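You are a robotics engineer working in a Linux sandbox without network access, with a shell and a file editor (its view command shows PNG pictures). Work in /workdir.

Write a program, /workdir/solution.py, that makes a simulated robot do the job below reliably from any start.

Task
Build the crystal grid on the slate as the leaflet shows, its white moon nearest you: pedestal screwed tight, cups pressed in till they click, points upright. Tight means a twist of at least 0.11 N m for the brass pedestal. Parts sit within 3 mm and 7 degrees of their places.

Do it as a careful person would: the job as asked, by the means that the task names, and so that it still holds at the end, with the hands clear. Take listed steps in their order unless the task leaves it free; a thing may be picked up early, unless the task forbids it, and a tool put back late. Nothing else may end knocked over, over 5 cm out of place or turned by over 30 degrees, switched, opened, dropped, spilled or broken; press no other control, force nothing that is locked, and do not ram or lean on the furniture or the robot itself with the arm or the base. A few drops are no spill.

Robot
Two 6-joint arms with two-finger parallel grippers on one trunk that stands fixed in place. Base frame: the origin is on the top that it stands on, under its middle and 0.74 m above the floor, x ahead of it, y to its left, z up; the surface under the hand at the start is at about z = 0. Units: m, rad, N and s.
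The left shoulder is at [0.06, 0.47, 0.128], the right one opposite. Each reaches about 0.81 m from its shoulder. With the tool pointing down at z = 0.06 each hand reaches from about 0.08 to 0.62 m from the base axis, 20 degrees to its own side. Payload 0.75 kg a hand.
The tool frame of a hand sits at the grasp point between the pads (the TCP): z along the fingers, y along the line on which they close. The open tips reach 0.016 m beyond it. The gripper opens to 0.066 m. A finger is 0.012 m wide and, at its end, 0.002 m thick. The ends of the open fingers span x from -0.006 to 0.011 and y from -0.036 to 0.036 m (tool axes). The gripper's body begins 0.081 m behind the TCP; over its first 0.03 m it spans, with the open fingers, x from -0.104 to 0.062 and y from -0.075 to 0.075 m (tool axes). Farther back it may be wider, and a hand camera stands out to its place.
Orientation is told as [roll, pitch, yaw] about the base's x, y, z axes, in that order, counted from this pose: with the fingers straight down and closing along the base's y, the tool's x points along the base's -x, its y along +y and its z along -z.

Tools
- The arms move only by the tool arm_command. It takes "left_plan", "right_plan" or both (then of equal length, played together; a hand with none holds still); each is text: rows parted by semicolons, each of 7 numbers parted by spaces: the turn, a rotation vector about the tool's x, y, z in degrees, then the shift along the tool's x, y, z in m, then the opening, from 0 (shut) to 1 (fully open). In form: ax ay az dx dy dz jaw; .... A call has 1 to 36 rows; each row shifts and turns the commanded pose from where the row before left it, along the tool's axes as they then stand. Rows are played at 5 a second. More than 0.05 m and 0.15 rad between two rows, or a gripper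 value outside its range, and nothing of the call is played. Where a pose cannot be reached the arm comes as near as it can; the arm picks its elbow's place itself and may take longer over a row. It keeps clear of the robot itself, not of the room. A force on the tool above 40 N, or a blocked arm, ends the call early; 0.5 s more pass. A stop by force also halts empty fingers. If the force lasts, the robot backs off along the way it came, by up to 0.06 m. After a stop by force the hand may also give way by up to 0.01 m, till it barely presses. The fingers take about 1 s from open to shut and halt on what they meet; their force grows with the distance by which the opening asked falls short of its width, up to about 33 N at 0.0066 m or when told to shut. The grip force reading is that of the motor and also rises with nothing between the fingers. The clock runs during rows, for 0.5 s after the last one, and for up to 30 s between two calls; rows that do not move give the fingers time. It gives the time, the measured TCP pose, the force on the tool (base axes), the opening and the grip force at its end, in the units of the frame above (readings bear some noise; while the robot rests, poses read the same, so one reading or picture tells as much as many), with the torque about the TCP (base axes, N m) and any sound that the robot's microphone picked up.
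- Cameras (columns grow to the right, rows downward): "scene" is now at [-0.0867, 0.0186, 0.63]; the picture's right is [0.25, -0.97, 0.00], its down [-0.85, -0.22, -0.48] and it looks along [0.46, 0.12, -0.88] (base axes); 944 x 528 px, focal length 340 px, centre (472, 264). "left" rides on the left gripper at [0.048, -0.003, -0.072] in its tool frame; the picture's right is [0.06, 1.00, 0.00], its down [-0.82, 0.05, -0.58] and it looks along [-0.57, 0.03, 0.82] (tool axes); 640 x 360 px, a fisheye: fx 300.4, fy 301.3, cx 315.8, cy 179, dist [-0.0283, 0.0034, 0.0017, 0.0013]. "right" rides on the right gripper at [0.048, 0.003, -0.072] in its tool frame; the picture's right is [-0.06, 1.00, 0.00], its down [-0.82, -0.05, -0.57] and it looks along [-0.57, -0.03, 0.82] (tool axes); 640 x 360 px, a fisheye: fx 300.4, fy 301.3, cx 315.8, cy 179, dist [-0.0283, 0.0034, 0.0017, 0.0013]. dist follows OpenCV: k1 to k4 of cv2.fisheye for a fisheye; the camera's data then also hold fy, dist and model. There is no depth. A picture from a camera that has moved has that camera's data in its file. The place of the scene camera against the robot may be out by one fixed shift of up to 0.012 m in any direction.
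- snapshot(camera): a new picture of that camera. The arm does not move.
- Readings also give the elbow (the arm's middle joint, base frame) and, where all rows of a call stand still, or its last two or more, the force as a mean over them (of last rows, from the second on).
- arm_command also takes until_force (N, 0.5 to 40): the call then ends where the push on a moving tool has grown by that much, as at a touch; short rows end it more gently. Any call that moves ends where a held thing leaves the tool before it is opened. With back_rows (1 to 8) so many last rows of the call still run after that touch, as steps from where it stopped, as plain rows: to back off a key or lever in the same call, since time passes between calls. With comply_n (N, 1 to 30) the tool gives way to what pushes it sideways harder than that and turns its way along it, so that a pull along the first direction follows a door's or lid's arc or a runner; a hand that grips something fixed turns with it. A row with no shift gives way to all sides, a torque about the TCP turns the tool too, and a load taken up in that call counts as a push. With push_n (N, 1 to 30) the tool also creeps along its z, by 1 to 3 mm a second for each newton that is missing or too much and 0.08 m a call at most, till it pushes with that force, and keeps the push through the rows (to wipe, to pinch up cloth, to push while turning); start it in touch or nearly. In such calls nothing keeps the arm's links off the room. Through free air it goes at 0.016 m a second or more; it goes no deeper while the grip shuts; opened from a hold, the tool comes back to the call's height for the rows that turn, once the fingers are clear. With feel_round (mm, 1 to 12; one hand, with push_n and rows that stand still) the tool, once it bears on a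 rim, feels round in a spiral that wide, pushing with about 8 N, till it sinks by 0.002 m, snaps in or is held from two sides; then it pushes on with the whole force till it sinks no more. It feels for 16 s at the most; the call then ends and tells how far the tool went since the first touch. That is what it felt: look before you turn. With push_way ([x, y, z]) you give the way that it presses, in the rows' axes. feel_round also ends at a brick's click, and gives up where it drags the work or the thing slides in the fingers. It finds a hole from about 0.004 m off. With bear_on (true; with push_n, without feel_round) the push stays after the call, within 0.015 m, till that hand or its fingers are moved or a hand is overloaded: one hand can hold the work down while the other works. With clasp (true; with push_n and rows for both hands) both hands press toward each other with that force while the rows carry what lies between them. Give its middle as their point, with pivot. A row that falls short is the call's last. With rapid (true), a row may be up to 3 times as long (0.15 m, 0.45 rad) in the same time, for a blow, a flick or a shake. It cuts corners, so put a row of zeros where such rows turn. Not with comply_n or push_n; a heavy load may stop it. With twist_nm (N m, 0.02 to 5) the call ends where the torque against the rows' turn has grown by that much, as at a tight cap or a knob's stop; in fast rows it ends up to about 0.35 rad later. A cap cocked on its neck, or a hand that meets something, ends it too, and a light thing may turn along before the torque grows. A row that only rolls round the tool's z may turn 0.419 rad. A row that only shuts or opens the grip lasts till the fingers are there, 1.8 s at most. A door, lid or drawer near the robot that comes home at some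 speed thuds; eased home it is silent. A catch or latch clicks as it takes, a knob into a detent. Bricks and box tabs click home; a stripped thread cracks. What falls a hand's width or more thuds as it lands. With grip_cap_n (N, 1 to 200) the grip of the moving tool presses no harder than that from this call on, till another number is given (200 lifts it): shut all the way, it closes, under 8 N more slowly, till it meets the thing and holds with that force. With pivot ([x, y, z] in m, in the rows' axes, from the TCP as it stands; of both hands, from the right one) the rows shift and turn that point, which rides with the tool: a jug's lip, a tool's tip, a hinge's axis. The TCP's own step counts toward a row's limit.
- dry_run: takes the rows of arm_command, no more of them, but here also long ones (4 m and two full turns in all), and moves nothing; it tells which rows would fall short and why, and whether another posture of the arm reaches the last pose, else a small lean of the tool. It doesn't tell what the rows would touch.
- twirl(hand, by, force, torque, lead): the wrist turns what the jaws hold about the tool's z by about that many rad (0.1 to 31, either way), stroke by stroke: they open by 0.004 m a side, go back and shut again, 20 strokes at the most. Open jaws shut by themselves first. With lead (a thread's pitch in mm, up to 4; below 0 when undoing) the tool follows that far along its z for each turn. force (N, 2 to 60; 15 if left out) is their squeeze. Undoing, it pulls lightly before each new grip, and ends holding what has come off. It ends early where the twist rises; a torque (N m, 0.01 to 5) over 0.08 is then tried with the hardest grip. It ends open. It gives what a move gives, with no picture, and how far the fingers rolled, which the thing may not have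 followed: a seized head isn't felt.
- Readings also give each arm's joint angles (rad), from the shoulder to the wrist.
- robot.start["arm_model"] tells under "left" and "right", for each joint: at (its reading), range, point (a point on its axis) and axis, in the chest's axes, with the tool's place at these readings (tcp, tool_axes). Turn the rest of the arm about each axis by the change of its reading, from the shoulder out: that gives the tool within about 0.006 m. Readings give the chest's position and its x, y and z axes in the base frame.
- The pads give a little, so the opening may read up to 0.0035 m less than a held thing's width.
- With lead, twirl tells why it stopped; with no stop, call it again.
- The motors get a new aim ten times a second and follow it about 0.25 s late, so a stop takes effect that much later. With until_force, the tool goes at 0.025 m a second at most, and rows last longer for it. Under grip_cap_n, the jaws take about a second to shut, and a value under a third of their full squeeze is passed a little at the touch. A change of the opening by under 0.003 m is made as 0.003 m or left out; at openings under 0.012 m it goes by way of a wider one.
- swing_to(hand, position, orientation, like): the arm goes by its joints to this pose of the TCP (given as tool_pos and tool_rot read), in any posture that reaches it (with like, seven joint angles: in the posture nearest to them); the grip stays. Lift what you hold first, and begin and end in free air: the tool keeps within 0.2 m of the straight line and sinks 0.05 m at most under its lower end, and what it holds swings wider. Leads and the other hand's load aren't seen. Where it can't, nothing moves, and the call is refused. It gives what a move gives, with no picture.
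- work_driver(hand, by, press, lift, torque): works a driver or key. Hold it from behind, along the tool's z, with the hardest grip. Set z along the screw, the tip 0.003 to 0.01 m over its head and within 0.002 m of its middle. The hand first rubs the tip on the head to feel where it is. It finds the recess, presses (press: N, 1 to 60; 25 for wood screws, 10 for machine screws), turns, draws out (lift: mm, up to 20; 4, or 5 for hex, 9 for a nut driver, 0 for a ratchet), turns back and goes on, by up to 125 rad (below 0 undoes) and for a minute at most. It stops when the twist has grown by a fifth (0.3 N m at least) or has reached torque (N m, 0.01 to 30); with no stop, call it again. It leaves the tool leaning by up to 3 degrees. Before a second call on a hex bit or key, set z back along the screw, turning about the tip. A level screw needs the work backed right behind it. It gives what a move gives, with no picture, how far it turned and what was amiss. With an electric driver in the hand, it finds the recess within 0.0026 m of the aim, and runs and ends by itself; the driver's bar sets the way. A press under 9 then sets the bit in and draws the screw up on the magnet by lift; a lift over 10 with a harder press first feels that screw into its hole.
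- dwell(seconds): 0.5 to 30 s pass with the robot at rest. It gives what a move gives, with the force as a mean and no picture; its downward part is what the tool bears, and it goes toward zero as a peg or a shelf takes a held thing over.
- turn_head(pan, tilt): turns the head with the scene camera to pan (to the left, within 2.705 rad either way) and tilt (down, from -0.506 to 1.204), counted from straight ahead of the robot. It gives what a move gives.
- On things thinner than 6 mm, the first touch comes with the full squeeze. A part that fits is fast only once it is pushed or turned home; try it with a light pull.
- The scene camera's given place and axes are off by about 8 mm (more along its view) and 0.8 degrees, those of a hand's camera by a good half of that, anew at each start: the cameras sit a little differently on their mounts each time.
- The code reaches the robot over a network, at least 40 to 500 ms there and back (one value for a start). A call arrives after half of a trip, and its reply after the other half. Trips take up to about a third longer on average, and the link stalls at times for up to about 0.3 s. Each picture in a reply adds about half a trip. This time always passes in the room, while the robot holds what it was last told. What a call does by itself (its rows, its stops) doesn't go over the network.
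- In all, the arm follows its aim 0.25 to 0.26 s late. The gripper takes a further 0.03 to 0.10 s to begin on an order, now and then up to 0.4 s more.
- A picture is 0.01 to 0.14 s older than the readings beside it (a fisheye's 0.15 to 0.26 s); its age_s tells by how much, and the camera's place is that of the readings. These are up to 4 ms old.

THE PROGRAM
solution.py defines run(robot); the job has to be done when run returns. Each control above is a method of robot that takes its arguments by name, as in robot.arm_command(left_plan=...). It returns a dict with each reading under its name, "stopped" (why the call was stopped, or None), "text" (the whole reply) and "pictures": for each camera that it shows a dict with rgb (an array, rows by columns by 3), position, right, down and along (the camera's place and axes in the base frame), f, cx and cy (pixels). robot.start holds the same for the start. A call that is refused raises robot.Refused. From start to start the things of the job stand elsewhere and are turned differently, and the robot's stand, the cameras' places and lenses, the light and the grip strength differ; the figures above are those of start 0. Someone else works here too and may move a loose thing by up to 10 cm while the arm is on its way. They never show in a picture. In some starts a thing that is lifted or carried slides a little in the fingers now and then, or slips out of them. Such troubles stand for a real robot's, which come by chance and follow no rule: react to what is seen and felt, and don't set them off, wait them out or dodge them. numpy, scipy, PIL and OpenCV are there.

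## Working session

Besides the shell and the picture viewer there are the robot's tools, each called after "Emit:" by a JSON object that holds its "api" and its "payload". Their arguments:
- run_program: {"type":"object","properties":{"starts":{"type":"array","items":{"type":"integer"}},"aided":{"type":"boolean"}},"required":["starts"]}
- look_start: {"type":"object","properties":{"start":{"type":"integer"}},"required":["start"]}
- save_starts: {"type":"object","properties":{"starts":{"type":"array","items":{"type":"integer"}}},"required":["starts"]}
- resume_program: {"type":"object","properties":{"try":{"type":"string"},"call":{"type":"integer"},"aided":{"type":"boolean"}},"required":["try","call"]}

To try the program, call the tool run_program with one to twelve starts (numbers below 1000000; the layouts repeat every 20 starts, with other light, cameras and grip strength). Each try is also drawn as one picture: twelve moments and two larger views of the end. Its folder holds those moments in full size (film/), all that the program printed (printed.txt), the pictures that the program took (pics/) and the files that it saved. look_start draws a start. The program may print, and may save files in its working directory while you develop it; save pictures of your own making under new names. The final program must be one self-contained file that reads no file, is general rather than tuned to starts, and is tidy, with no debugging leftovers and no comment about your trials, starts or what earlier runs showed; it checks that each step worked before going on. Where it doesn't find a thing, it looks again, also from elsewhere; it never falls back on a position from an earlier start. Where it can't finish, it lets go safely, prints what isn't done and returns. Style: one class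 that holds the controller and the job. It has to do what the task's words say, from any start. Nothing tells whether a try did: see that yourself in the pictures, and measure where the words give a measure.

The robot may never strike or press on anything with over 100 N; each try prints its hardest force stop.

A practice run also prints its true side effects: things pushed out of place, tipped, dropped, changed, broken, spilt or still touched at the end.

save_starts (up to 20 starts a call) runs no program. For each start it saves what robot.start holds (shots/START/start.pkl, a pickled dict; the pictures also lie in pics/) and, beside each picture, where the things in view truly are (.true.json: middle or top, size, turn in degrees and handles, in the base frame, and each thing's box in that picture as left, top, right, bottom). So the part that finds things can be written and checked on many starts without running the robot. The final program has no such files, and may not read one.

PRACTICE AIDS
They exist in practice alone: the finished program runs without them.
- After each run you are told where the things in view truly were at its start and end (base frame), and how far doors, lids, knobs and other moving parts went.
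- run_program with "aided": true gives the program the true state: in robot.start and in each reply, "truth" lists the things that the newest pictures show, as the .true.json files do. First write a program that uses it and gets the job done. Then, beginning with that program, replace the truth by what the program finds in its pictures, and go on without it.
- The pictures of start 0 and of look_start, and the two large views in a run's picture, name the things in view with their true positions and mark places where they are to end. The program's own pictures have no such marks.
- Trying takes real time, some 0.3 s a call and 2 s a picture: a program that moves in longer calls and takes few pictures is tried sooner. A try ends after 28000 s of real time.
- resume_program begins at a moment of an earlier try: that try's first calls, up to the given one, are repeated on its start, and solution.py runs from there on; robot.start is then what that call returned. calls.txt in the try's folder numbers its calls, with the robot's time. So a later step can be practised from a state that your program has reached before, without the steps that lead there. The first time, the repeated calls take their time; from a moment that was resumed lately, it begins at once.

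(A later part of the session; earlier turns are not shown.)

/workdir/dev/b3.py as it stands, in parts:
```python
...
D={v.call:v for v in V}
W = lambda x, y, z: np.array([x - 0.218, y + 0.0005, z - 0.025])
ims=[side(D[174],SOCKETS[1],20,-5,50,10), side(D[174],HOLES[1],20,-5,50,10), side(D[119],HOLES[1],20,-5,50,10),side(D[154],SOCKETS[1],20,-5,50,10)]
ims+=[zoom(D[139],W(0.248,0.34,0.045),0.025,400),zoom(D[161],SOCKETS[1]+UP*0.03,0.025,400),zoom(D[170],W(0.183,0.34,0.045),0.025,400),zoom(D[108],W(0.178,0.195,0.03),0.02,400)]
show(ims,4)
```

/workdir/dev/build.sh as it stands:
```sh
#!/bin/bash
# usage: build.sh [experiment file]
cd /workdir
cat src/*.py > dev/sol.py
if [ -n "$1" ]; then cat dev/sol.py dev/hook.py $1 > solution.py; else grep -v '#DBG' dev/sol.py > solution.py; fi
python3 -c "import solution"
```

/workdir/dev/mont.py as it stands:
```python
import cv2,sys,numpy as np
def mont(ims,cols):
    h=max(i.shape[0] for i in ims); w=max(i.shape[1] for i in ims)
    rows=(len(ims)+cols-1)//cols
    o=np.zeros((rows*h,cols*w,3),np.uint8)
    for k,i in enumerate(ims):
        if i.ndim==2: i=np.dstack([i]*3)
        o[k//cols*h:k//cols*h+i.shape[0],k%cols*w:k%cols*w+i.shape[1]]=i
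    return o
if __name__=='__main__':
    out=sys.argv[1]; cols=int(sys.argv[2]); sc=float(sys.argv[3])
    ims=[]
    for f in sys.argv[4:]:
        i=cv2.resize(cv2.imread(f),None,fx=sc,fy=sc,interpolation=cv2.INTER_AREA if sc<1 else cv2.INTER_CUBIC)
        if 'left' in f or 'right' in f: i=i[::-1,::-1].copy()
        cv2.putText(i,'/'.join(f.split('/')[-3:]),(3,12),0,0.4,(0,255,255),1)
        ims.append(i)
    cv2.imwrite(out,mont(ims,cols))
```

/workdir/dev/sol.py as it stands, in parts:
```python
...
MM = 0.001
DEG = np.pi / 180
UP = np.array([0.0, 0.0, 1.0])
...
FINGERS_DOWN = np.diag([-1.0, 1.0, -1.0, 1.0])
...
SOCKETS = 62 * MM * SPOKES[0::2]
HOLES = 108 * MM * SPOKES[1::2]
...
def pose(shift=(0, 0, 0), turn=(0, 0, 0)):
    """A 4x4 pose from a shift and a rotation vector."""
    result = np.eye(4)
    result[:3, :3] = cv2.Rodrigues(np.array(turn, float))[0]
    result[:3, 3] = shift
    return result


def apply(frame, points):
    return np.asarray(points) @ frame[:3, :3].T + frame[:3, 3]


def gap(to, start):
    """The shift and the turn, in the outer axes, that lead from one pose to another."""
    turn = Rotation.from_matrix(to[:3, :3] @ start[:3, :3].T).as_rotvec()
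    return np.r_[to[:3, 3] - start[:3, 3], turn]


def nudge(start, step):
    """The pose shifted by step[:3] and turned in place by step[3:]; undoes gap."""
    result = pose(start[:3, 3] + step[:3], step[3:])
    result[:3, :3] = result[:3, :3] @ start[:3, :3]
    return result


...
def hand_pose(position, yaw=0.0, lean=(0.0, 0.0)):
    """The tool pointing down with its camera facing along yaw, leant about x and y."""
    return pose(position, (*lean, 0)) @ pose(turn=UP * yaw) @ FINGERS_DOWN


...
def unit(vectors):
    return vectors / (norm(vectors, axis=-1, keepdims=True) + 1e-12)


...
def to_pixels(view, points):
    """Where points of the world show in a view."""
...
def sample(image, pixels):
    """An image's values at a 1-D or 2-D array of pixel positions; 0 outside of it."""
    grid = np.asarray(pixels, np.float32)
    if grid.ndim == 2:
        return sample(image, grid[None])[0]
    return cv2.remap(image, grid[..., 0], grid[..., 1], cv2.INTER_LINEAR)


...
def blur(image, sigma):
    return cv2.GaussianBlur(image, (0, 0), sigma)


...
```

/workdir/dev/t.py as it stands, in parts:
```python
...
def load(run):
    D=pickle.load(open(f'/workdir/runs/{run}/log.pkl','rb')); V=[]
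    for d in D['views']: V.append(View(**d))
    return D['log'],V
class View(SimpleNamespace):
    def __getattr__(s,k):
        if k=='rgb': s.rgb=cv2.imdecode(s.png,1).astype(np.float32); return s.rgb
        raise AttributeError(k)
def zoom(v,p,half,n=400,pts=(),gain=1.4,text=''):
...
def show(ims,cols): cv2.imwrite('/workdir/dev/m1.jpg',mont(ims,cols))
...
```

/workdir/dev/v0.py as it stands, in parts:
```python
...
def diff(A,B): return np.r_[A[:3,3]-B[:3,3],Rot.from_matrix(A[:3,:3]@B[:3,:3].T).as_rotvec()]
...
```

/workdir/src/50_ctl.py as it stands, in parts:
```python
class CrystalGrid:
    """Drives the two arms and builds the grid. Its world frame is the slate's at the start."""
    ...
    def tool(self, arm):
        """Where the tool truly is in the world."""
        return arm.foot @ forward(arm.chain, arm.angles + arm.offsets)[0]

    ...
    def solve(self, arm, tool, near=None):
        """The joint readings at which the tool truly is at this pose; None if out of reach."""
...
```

View /workdir/dev/m1.jpg

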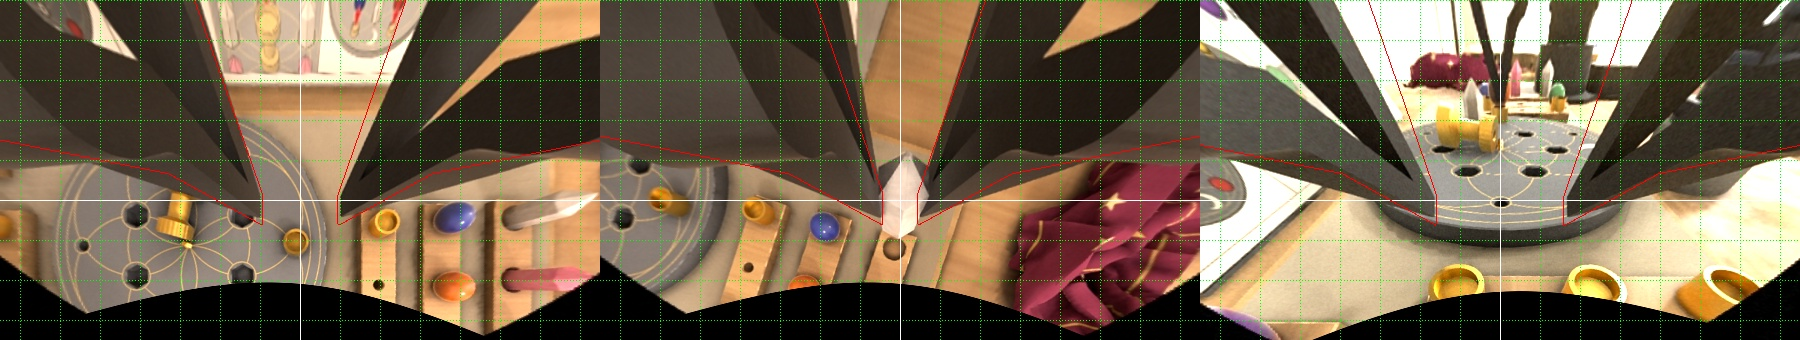

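```bash
cd /workdir && cat > src/35_see.py <<'E'

# ---------------------------------------------------------------- seeing the parts

def make_shape(profile, sides, **facts):
    """The edges of a solid with so many sides around a profile of (radius, height) in mm."""
    profile = np.array(profile, float)
    radius, height = profile.max(axis=0)
    body = cv2.fillPoly(np.zeros((256, 128), np.uint8), [np.round(4 * profile).astype(int)], 1)
    line = np.vstack([np.linspace(a, b, int(norm(b - a) / 2) + 2)[:-1]
                      for a, b in zip(profile, profile[1:])] + [profile[-1]])
    turn = np.arange(49) * 2 * np.pi / 48
    stretch = np.cos(np.pi / sides) / np.cos(turn % (2 * np.pi / sides) - np.pi / sides)
    ring = np.c_[stretch * np.cos(turn), stretch * np.sin(turn), 0 * turn]
    mesh = (line[:, None, :1] * ring + (line[:, None, 1:] - height / 2) * UP) * MM
    faces = unit(np.cross(mesh[1:, 1:] - mesh[:-1, :-1], mesh[1:, :-1] - mesh[:-1, 1:]))
    level = mesh[1:-1, :-1], mesh[1:-1, 1:], faces[:-1], faces[1:]
    upright = mesh[:-1, :-1], mesh[1:, :-1], faces, np.roll(faces, 1, axis=1)
    starts, ends, near, far = (np.vstack([a.reshape(-1, 3), b.reshape(-1, 3)])
                               for a, b in zip(level, upright))
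    return SimpleNamespace(middles=(starts + ends) / 2, spans=ends - starts, faces=np.array([near, far]),
                           sharp=(near * far).sum(axis=1) < np.cos(25 * DEG), body=cv2.erode(body, None),
                           sides=sides, radius=radius * MM, height=height * MM, **facts)


def in_sight(view, points):
    """Which points lie within a view and clear of its own fingers."""
    pixels = to_pixels(view, points)
    seen = ((pixels > 2) & (pixels < np.array(view.rgb.shape[1::-1]) - 3)).all(axis=-1)
    seen &= unit(points - view.pose[:3, 3]) @ view.pose[:3, 2] > np.cos(62 * DEG)
    if view.tool is None:
        return seen
    eye, local = (apply(inv(view.tool), p) / MM for p in (view.pose[:3, 3], points))
    at_tips = eye + (local - eye) * (FINGER_TIPS / MM - eye[2]) / np.maximum(local[..., 2:] - eye[2], 1)
    ahead, aside = at_tips[..., 0], np.abs(at_tips[..., 1]) - view.width / MM / 2
    return seen & ~((aside > np.maximum(-0.36 * ahead - 2, -1)) & (ahead < np.maximum(12 - 0.6 * aside, -18))
                    & (np.abs(local[..., 1]) > view.width / MM / 2 - 1))


def outline(view, shape, where):
    """The edges that a part shows in a view: their middles, ways across and lengths."""
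    rays = unit(apply(inv(where), view.pose[:3, 3]) - shape.middles)
    near, far = (shape.faces * rays).sum(axis=2) > 0
    drawn = (near != far) | (shape.sharp & near)
    middles, spans, rays = shape.middles[drawn], shape.spans[drawn], rays[drawn]
    along = np.where(shape.sharp[drawn, None], spans, np.cross(rays, shape.faces[:, drawn].sum(axis=0)))
    across = unit(np.cross(along, rays))
    lengths = np.abs((np.cross(across, rays) * spans).sum(axis=1))
    path = middles[:, None] + rays[:, None] * np.geomspace(1.5, 50, 16)[:, None] * MM
    in_body = np.stack([norm(path[..., :2], axis=2), path[..., 2] + shape.height / 2], axis=2) * 4 / MM
    clear = ~sample(shape.body, in_body).any(axis=1) | (shape.sides == 6)
    middles, across = apply(where, middles), across @ where[:3, :3].T
    return middles[clear], across[clear], lengths[clear]


def edge_strength(view, points, across):
    """How sharply a view's colour changes at points: across an edge, and in all."""
    pixels = to_pixels(view, points)
    along = np.cross(across, points - view.pose[:3, 3])
    y, x = np.moveaxis(unit(to_pixels(view, points + MM * along) - pixels), -1, 0)
    xx, xy, yy = np.moveaxis(sample(view.contrast, pixels), -1, 0)
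    return np.sqrt(np.abs(xx * x * x - 2 * xy * x * y + yy * y * y)), np.sqrt(xx + yy)


def likeness(views, shape, where, shifts=np.zeros((1, 3))):
    """For each shift of a part, the share of its edges that the views bear out."""
    agreeing, expected = 0, 0
    for view in views:
        middles, across, lengths = outline(view, shape, where)
        crossing, total = edge_strength(view, middles + shifts[:, None], across)
        seen = lengths * in_sight(view, middles)
        agreeing += (crossing / (total + 1e-6)) ** 16 * total / (total + FAINT_EDGE) @ seen
        expected += seen.sum() + 0.2 * (lengths - seen).sum()
    return agreeing / expected


def fit_part(views, shape, where, doubt):
    """Draws a part's outline onto the edges in the views; doubt is the covariance of its pose."""
    start, steps = where, np.linspace(-1, 1, 41)
    for slack in np.array([1.2, 1.0, 0.8, 0.6, 0.5, 0.4, 0.3, 0.3]) * MM:
        stiffness, pull = inv(doubt), inv(doubt) @ gap(start, where)
        for view in views:
            middles, across, lengths = outline(view, shape, where)
            coarseness = max(1.0, norm(where[:3, 3] - view.pose[:3, 3]) / 0.1)
            offsets = steps * 3 * slack * coarseness
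            strength = edge_strength(view, middles + offsets[:, None, None] * across, across)[0]
            before, here, after = strength[:-2], strength[1:-1], strength[2:]
            peaks = (here > before) & (here >= after)
            merit = peaks * here ** 2 / (here ** 2 + (4 * FAINT_EDGE) ** 2) / (1 + 9 * steps[1:-1, None] ** 2)
            best = merit.argmax(axis=0), np.arange(len(middles))
            bulge = np.maximum(2 * here - before - after, 1e-9)
            miss = offsets[1:-1][best[0]] + ((after - before) / bulge / 2)[best] * np.diff(offsets)[0]
            weight = merit[best] ** 2 * lengths * in_sight(view, middles) / (0.5 * coarseness) ** 2 / MM ** 3
            jacobian = np.c_[across, np.cross(middles - where[:3, 3], across)]
            stiffness = stiffness + jacobian.T * weight @ jacobian
            pull = pull + jacobian.T * weight @ miss
        where = nudge(where, np.linalg.solve(stiffness, pull))
    return where


def spread(shifts, turns, axes=np.eye(4)):
    """A pose's covariance from its doubt in mm along and in degrees about a frame's axes."""
    root = np.kron(np.eye(2), axes[:3, :3]) * np.r_[np.multiply(shifts, MM), np.multiply(turns, DEG)]
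    return root @ root.T


def contrast_of(rgb):
    """The products xx, xy and yy of a picture's slopes, summed over brightness and hue."""
    shades = np.log(blur(rgb, 0.9) + 12)
    shades += 1.5 * (shades - shades.mean(axis=2, keepdims=True))
    dx, dy = (cv2.Sobel(shades, cv2.CV_32F, i, 1 - i) / 8 for i in (1, 0))
    return np.dstack([(a * b).mean(axis=2) for a, b in ((dx, dx), (dx, dy), (dy, dy))])


def ball_profile(radius):
    return [(radius * np.sin(a), radius - radius * np.cos(a)) for a in np.linspace(0, np.pi, 37)]


FINGER_TIPS = 16 * MM
FAINT_EDGE = 0.008
PEDESTAL = make_shape([(0, 0), (14, 0), (14, 12), (8, 16), (8, 37), (17, 41), (17, 55), (14, 55), (14, 45), (0, 45)], 48)
CUP = make_shape([(0, 0), (4, 0), (4, 9), (12, 9), (12, 24), (9.5, 24), (9.5, 17), (0, 17)], 48)
POINT = make_shape([(0, 0), (11.55, 0), (11.55, 42), (1.2, 56), (0, 56)], 6)
BALL = make_shape(ball_profile(15), 48)
AMETHYST = make_shape(ball_profile(22), 48)

E
dev/build.sh dev/e4.py; cd dev; python3 - <<'E'
s=open('t.py').read()
s=s.replace("        raise AttributeError(k)","        if k=='contrast': s.contrast=contrast_of(s.rgb); return s.contrast\n        raise AttributeError(k)")
s+='''
W = lambda x, y, z: np.array([x - 0.218, y + 0.0005, z - 0.025])
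def over(v,shape,where,half=0.03,n=300,text='',gain=1.4):
    m=outline(v,shape,where)[0]; s=in_sight(v,m)
    return zoom(v,where[:3,3],half,n,[(m[s],(0,255,0)),(m[~s],(0,0,255))],gain,text)
'''
open('t.py','w').write(s)
E
cat > b5.py <<'E'
from t import *
import time
log,V=load('008_start1')
D={v.call:v for v in V}
_,V6=load('007_start1'); print([(v.call,v.name) for v in V6]); E={v.call:v for v in V6}
ims=[]
def go(vs,shape,w,doubt):
    t=time.time(); f=fit_part(vs,shape,w,doubt); print([v.call for v in vs],gap(f,w)*U,likeness(vs,shape,w),likeness(vs,shape,f),'%.2f'%(time.time()-t))
    for v in vs: ims.append(over(v,shape,f,0.025,380,str(v.call)))
    return f
free=spread((3,3,3),(2,2,5))
def hand(c0,cs,shape,f):
    for c in cs:
        w=D[c].tool@inv(D[c0].tool)@f; g=go([D[c]],shape,w,spread((3,3,3),(1,5,1),D[c].tool)); print('     in tool',gap(FINGERS_DOWN@inv(D[c].tool)@g,np.eye(4))*U)
f=go([D[108]],CUP,pose(W(.178,.195,.025)),free); hand(110,(110,113,118,128),CUP,f)
go([D[133],D[153],D[161]],CUP,pose(HOLES[1]+UP*0.003),free)
f=go([D[139]],POINT,pose(W(.248,.34,.039),UP*-18*DEG),free); hand(141,(141,144,153),POINT,f)
go([D[161]],POINT,pose(SOCKETS[1]+UP*0.017),free)
f=go([D[165]],BALL,pose(W(.176,.265,.03)),free); hand(167,(170,),BALL,f)
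show(ims,5)
E
python3 b5.py
```

```text
[(42, 'left'), (50, 'left'), (52, 'left'), (55, 'left'), (62, 'left'), (63, 'right'), (70, 'left'), (71, 'right'), (73, 'left'), (74, 'right'), (76, 'left'), (77, 'right'), (79, 'left'), (80, 'right')]
[108] [ 1.33  0.31 -1.68  0.6  -1.21 -0.02] [0.7] [0.77] 0.08
[110] [ 0.02  0.22 -0.13 -0.23  0.14 -0.01] [0.64] [0.67] 0.07
     in tool [ -0.64   0.3  -19.86   0.49  -1.27  -0.13]
[113] [ 0.06  0.23 -0.29 -0.22  0.33 -0.  ] [0.63] [0.64] 0.07
     in tool [ -0.61   0.31 -20.03   0.5   -1.08  -0.13]
[118] [-0.17  0.18  0.02 -0.36  0.65 -0.01] [0.66] [0.68] 0.07
     in tool [ -0.84   0.26 -19.71   0.36  -0.77  -0.13]
[128] [-0.17  0.16  0.73 -0.25  0.28 -0.01] [0.6] [0.67] 0.07
     in tool [ -0.84   0.24 -19.01   0.47  -1.14  -0.13]
[133, 153, 161] [ 0.6   1.42 -1.41  2.5  -0.83  0.01] [0.71] [0.76] 0.21
[139] [-0.67 -0.14  0.71 -0.18 -0.36  0.42] [0.61] [0.66] 0.08
[141] [ 0.58  0.36 -0.53 -0.19  0.29 -0.27] [0.41] [0.52] 0.08
     in tool [ -1.41   0.15 -12.46  -0.25  -0.54   0.26]
[144] [ 0.77  0.31 -0.98 -0.22  0.58 -0.17] [0.46] [0.59] 0.08
     in tool [ -1.21   0.16 -12.91  -0.36  -0.28   0.35]
[153] [ 0.55  0.54 -0.75 -0.26  0.43 -0.2 ] [0.47] [0.58] 0.05
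     in tool [ -1.3    0.16 -12.68  -0.23  -0.33   0.33]
[161] [-0.63  0.38  2.4  -0.89  0.24 -0.15] [0.53] [0.57] 0.04
[165] [-0.27 -0.43  0.33 -0.04 -0.03 -0.15] [0.75] [0.82] 0.06
[170] [ 1.6   0.31 -3.03 -0.01 -0.12 -0.01] [0.64] [0.75] 0.06
     in tool [-1.21  0.32 -9.46 -0.2  -0.16  0.09]
```

View /workdir/dev/m1.jpg

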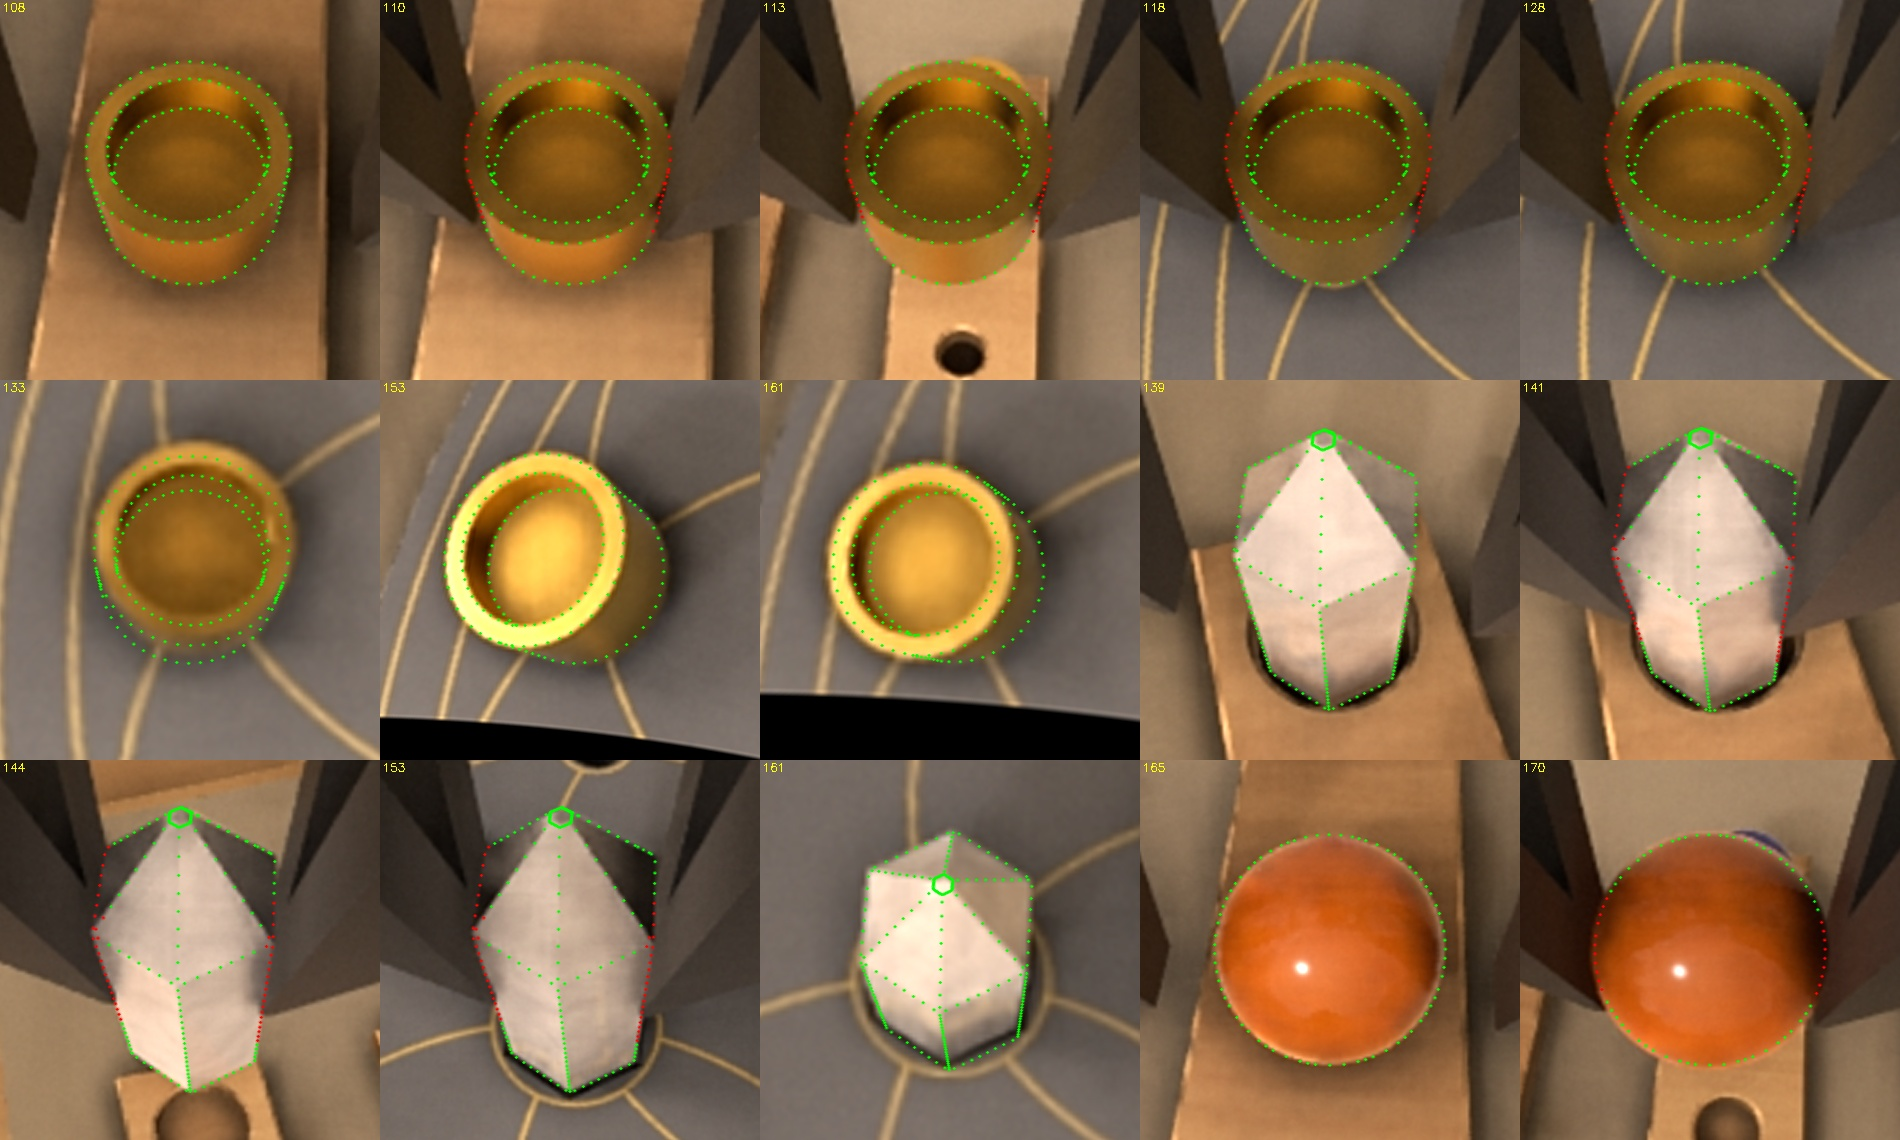

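```bash
cd /workdir && python3 - <<'E'
import json,glob
for s in range(20):
    o={}
    for f in glob.glob(f'shots/{s}/pics/*.true.json'):
        d=json.load(open(f)); d=d if isinstance(d,list) else d.get('things',d)
        for t in d:
            if not any(k in t['name'] for k in ('ball','point','brass')): o[t['name']]=t
    print(s,[(k,v.get('centre'),v.get('size'),v.get('yaw')) for k,v in o.items()])
E
python3 dev/mont.py dev/m1.jpg 2 1 runs/008_start1/film/03_98s.png runs/008_start1/film/06_130s.png runs/008_start1/film/09_182s.png runs/008_start1/film/11_209s.png
```

```text
0 []
1 []
2 []
3 []
4 []
5 []
6 []
7 []
8 []
9 []
10 []
11 []
12 []
13 []
14 []
15 []
16 []
17 []
18 []
19 []
```

View /workdir/dev/m1.jpg

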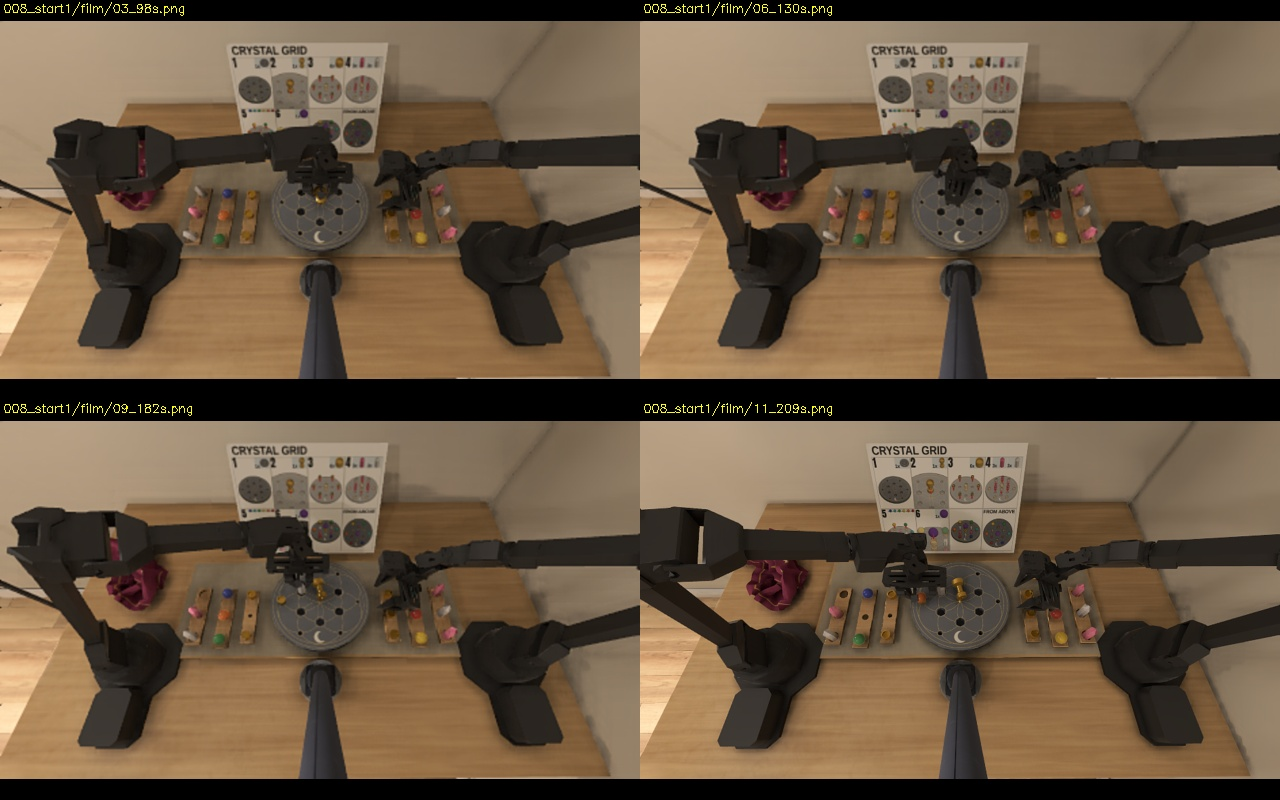

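```bash
cd /workdir/dev && cat > b6.py <<'E'
from t import *
j=CrystalGrid(SimpleNamespace(start=pickle.load(open('/workdir/shots/0/start.pkl','rb'))))
L=j.arms['left']; L.foot=pose((-0.218,0,-0.025)); print(L.chain.limits.T, L.chain.points, L.chain.axes)
sh=apply(L.foot,L.chain.points[0])
for n,p in dict(pt=W(.118,.34,.052),pt2=W(.183,.34,.052),ball=W(.108,.265,.036),ped=W(.323,.23,.06),c=UP*.08,s0=SOCKETS[0]+UP*.03,h5=HOLES[5]+UP*.033,h3=HOLES[3]+UP*.033,h4=HOLES[4]+UP*.033).items():
    yaw=np.arctan2(*(p-sh)[1::-1]); print(n,round(yaw/DEG),round(norm((p-sh)[:2]),3))
    for pitch in (-15,0,15,30):
        o=[]
        for z in (p[2],0.11,0.15):
            g=hand_pose((*p[:2],z),yaw)@pose(turn=(0,-pitch*DEG,0)); q=j.solve(L,g); o.append(None if q is None else q[:4])
        print('   ',pitch,*o)
E
python3 b6.py
```

```text
[[-3.05 -1.82  0.03 -3.05 -1.83 -3.05]
 [ 3.05  1.22  3.11  3.05  2.2   3.05]] [[0.06 0.47 0.08]
 [0.06 0.47 0.13]
 [0.16 0.28 0.34]
 [0.25 0.1  0.39]
 [0.29 0.02 0.42]
 [0.29 0.02 0.31]] [[ 0.    0.   -1.  ]
 [ 0.89  0.45  0.  ]
 [ 0.89  0.45  0.  ]
 [-0.44  0.86 -0.25]
 [ 0.89  0.45 -0.  ]
 [ 0.01 -0.02  1.  ]]
pt -66 0.142
    -15 [ 1.15 -0.33  2.57 -0.  ] [ 1.15 -0.5   2.38 -0.  ] [ 1.15 -0.54  2.27 -0.  ]
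    0 [ 1.15 -0.57  2.7   0.  ] [ 1.15 -0.72  2.48  0.  ] [ 1.15 -0.74  2.36  0.  ]
    15 [ 1.15 -0.82  2.84  0.  ] [ 1.15 -0.95  2.6   0.  ] [ 1.15 -0.95  2.46  0.  ]
    30 [ 1.15 -1.13  2.99  0.  ] [ 1.15 -1.2   2.72  0.  ] [ 1.15 -1.17  2.58  0.  ]
pt2 -47 0.179
    -15 [ 0.81 -0.21  2.46 -0.  ] [ 0.81 -0.37  2.28 -0.  ] [ 0.81 -0.41  2.17 -0.  ]
    0 [ 0.81 -0.41  2.6   0.  ] [ 0.81 -0.57  2.4   0.  ] [ 0.81 -0.6   2.28  0.  ]
    15 [ 0.81 -0.62  2.76  0.  ] [ 0.81 -0.78  2.53  0.  ] [ 0.81 -0.8   2.41  0.  ]
    30 [ 0.81 -0.83  2.92  0.  ] [ 0.81 -1.    2.68  0.  ] [ 0.81 -1.    2.54  0.  ]
ball -77 0.21
    -15 [ 1.34 -0.06  2.37 -0.  ] [ 1.34 -0.26  2.19 -0.  ] [ 1.34 -0.3   2.08 -0.  ]
    0 [ 1.34 -0.25  2.54  0.  ] [ 1.34 -0.45  2.32  0.  ] [ 1.34 -0.48  2.21  0.  ]
    15 [ 1.34 -0.42  2.71  0.  ] [ 1.34 -0.64  2.47  0.  ] [ 1.34 -0.67  2.35  0.  ]
    30 [ 1.34 -0.56  2.88  0.  ] [ 1.34 -0.84  2.63  0.  ] [ 1.34 -0.86  2.5   0.  ]
ped -42 0.356
    -15 [0.74 0.3  1.78 0.  ] [0.74 0.2  1.64 0.  ] [ 0.74  0.18  1.55 -0.  ]
    0 [0.74 0.14 1.98 0.  ] [0.74 0.03 1.84 0.  ] [0.74 0.   1.74 0.  ]
    15 [0.74 0.   2.19 0.  ] [ 0.74 -0.12  2.05  0.  ] [ 0.74 -0.16  1.95  0.  ]
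    30 [ 0.74 -0.09  2.39  0.  ] [ 0.74 -0.25  2.25  0.  ] [ 0.74 -0.3   2.16  0.  ]
c -71 0.496
    -15 [1.25 0.75 0.85 0.  ] [1.25 0.75 0.75 0.  ] [ 1.25  0.8   0.52 -0.  ]
    0 [1.25 0.52 1.23 0.  ] [1.25 0.5  1.16 0.  ] [1.25 0.5  1.03 0.  ]
    15 [1.25 0.35 1.53 0.  ] [1.25 0.32 1.47 0.  ] [1.25 0.3  1.37 0.  ]
    30 [1.25 0.23 1.79 0.  ] [1.25 0.19 1.73 0.  ] [1.25 0.15 1.65 0.  ]
s0 -65 0.519
    -15 [1.13 0.9  0.74 0.  ] [ 1.13  0.98  0.31 -0.  ] None
    0 [1.13 0.65 1.18 0.  ] [1.13 0.6  0.99 0.  ] [1.13 0.61 0.84 0.  ]
    15 [1.13 0.48 1.49 0.  ] [1.13 0.4  1.35 0.  ] [1.13 0.38 1.24 0.  ]
    30 [1.13 0.37 1.75 0.  ] [1.13 0.26 1.63 0.  ] [1.13 0.23 1.54 0.  ]
h5 -64 0.581
    -15 None None None
    0 [1.12 0.97 0.56 0.  ] None None
    15 [1.12 0.69 1.11 0.  ] [1.12 0.65 0.92 0.  ] [1.12 0.67 0.76 0.  ]
    30 [1.12 0.55 1.44 0.  ] [1.12 0.47 1.31 0.  ] [1.12 0.44 1.21 0.  ]
h3 -83 0.528
    -15 [1.45 0.96 0.61 0.  ] None None
    0 [1.45 0.68 1.11 0.  ] [1.45 0.65 0.91 0.  ] [1.45 0.66 0.75 0.  ]
    15 [1.45 0.51 1.44 0.  ] [1.45 0.43 1.29 0.  ] [1.45 0.42 1.18 0.  ]
    30 [1.45 0.39 1.71 0.  ] [1.45 0.29 1.59 0.  ] [1.45 0.26 1.5  0.  ]
h4 -75 0.599
    -15 None None None
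    0 None None None
    15 [1.3  0.77 0.97 0.  ] [1.3  0.75 0.75 0.  ] [1.3  0.8  0.52 0.  ]
    30 [1.3  0.61 1.34 0.  ] [1.3  0.53 1.2  0.  ] [1.3  0.52 1.09 0.  ]
```

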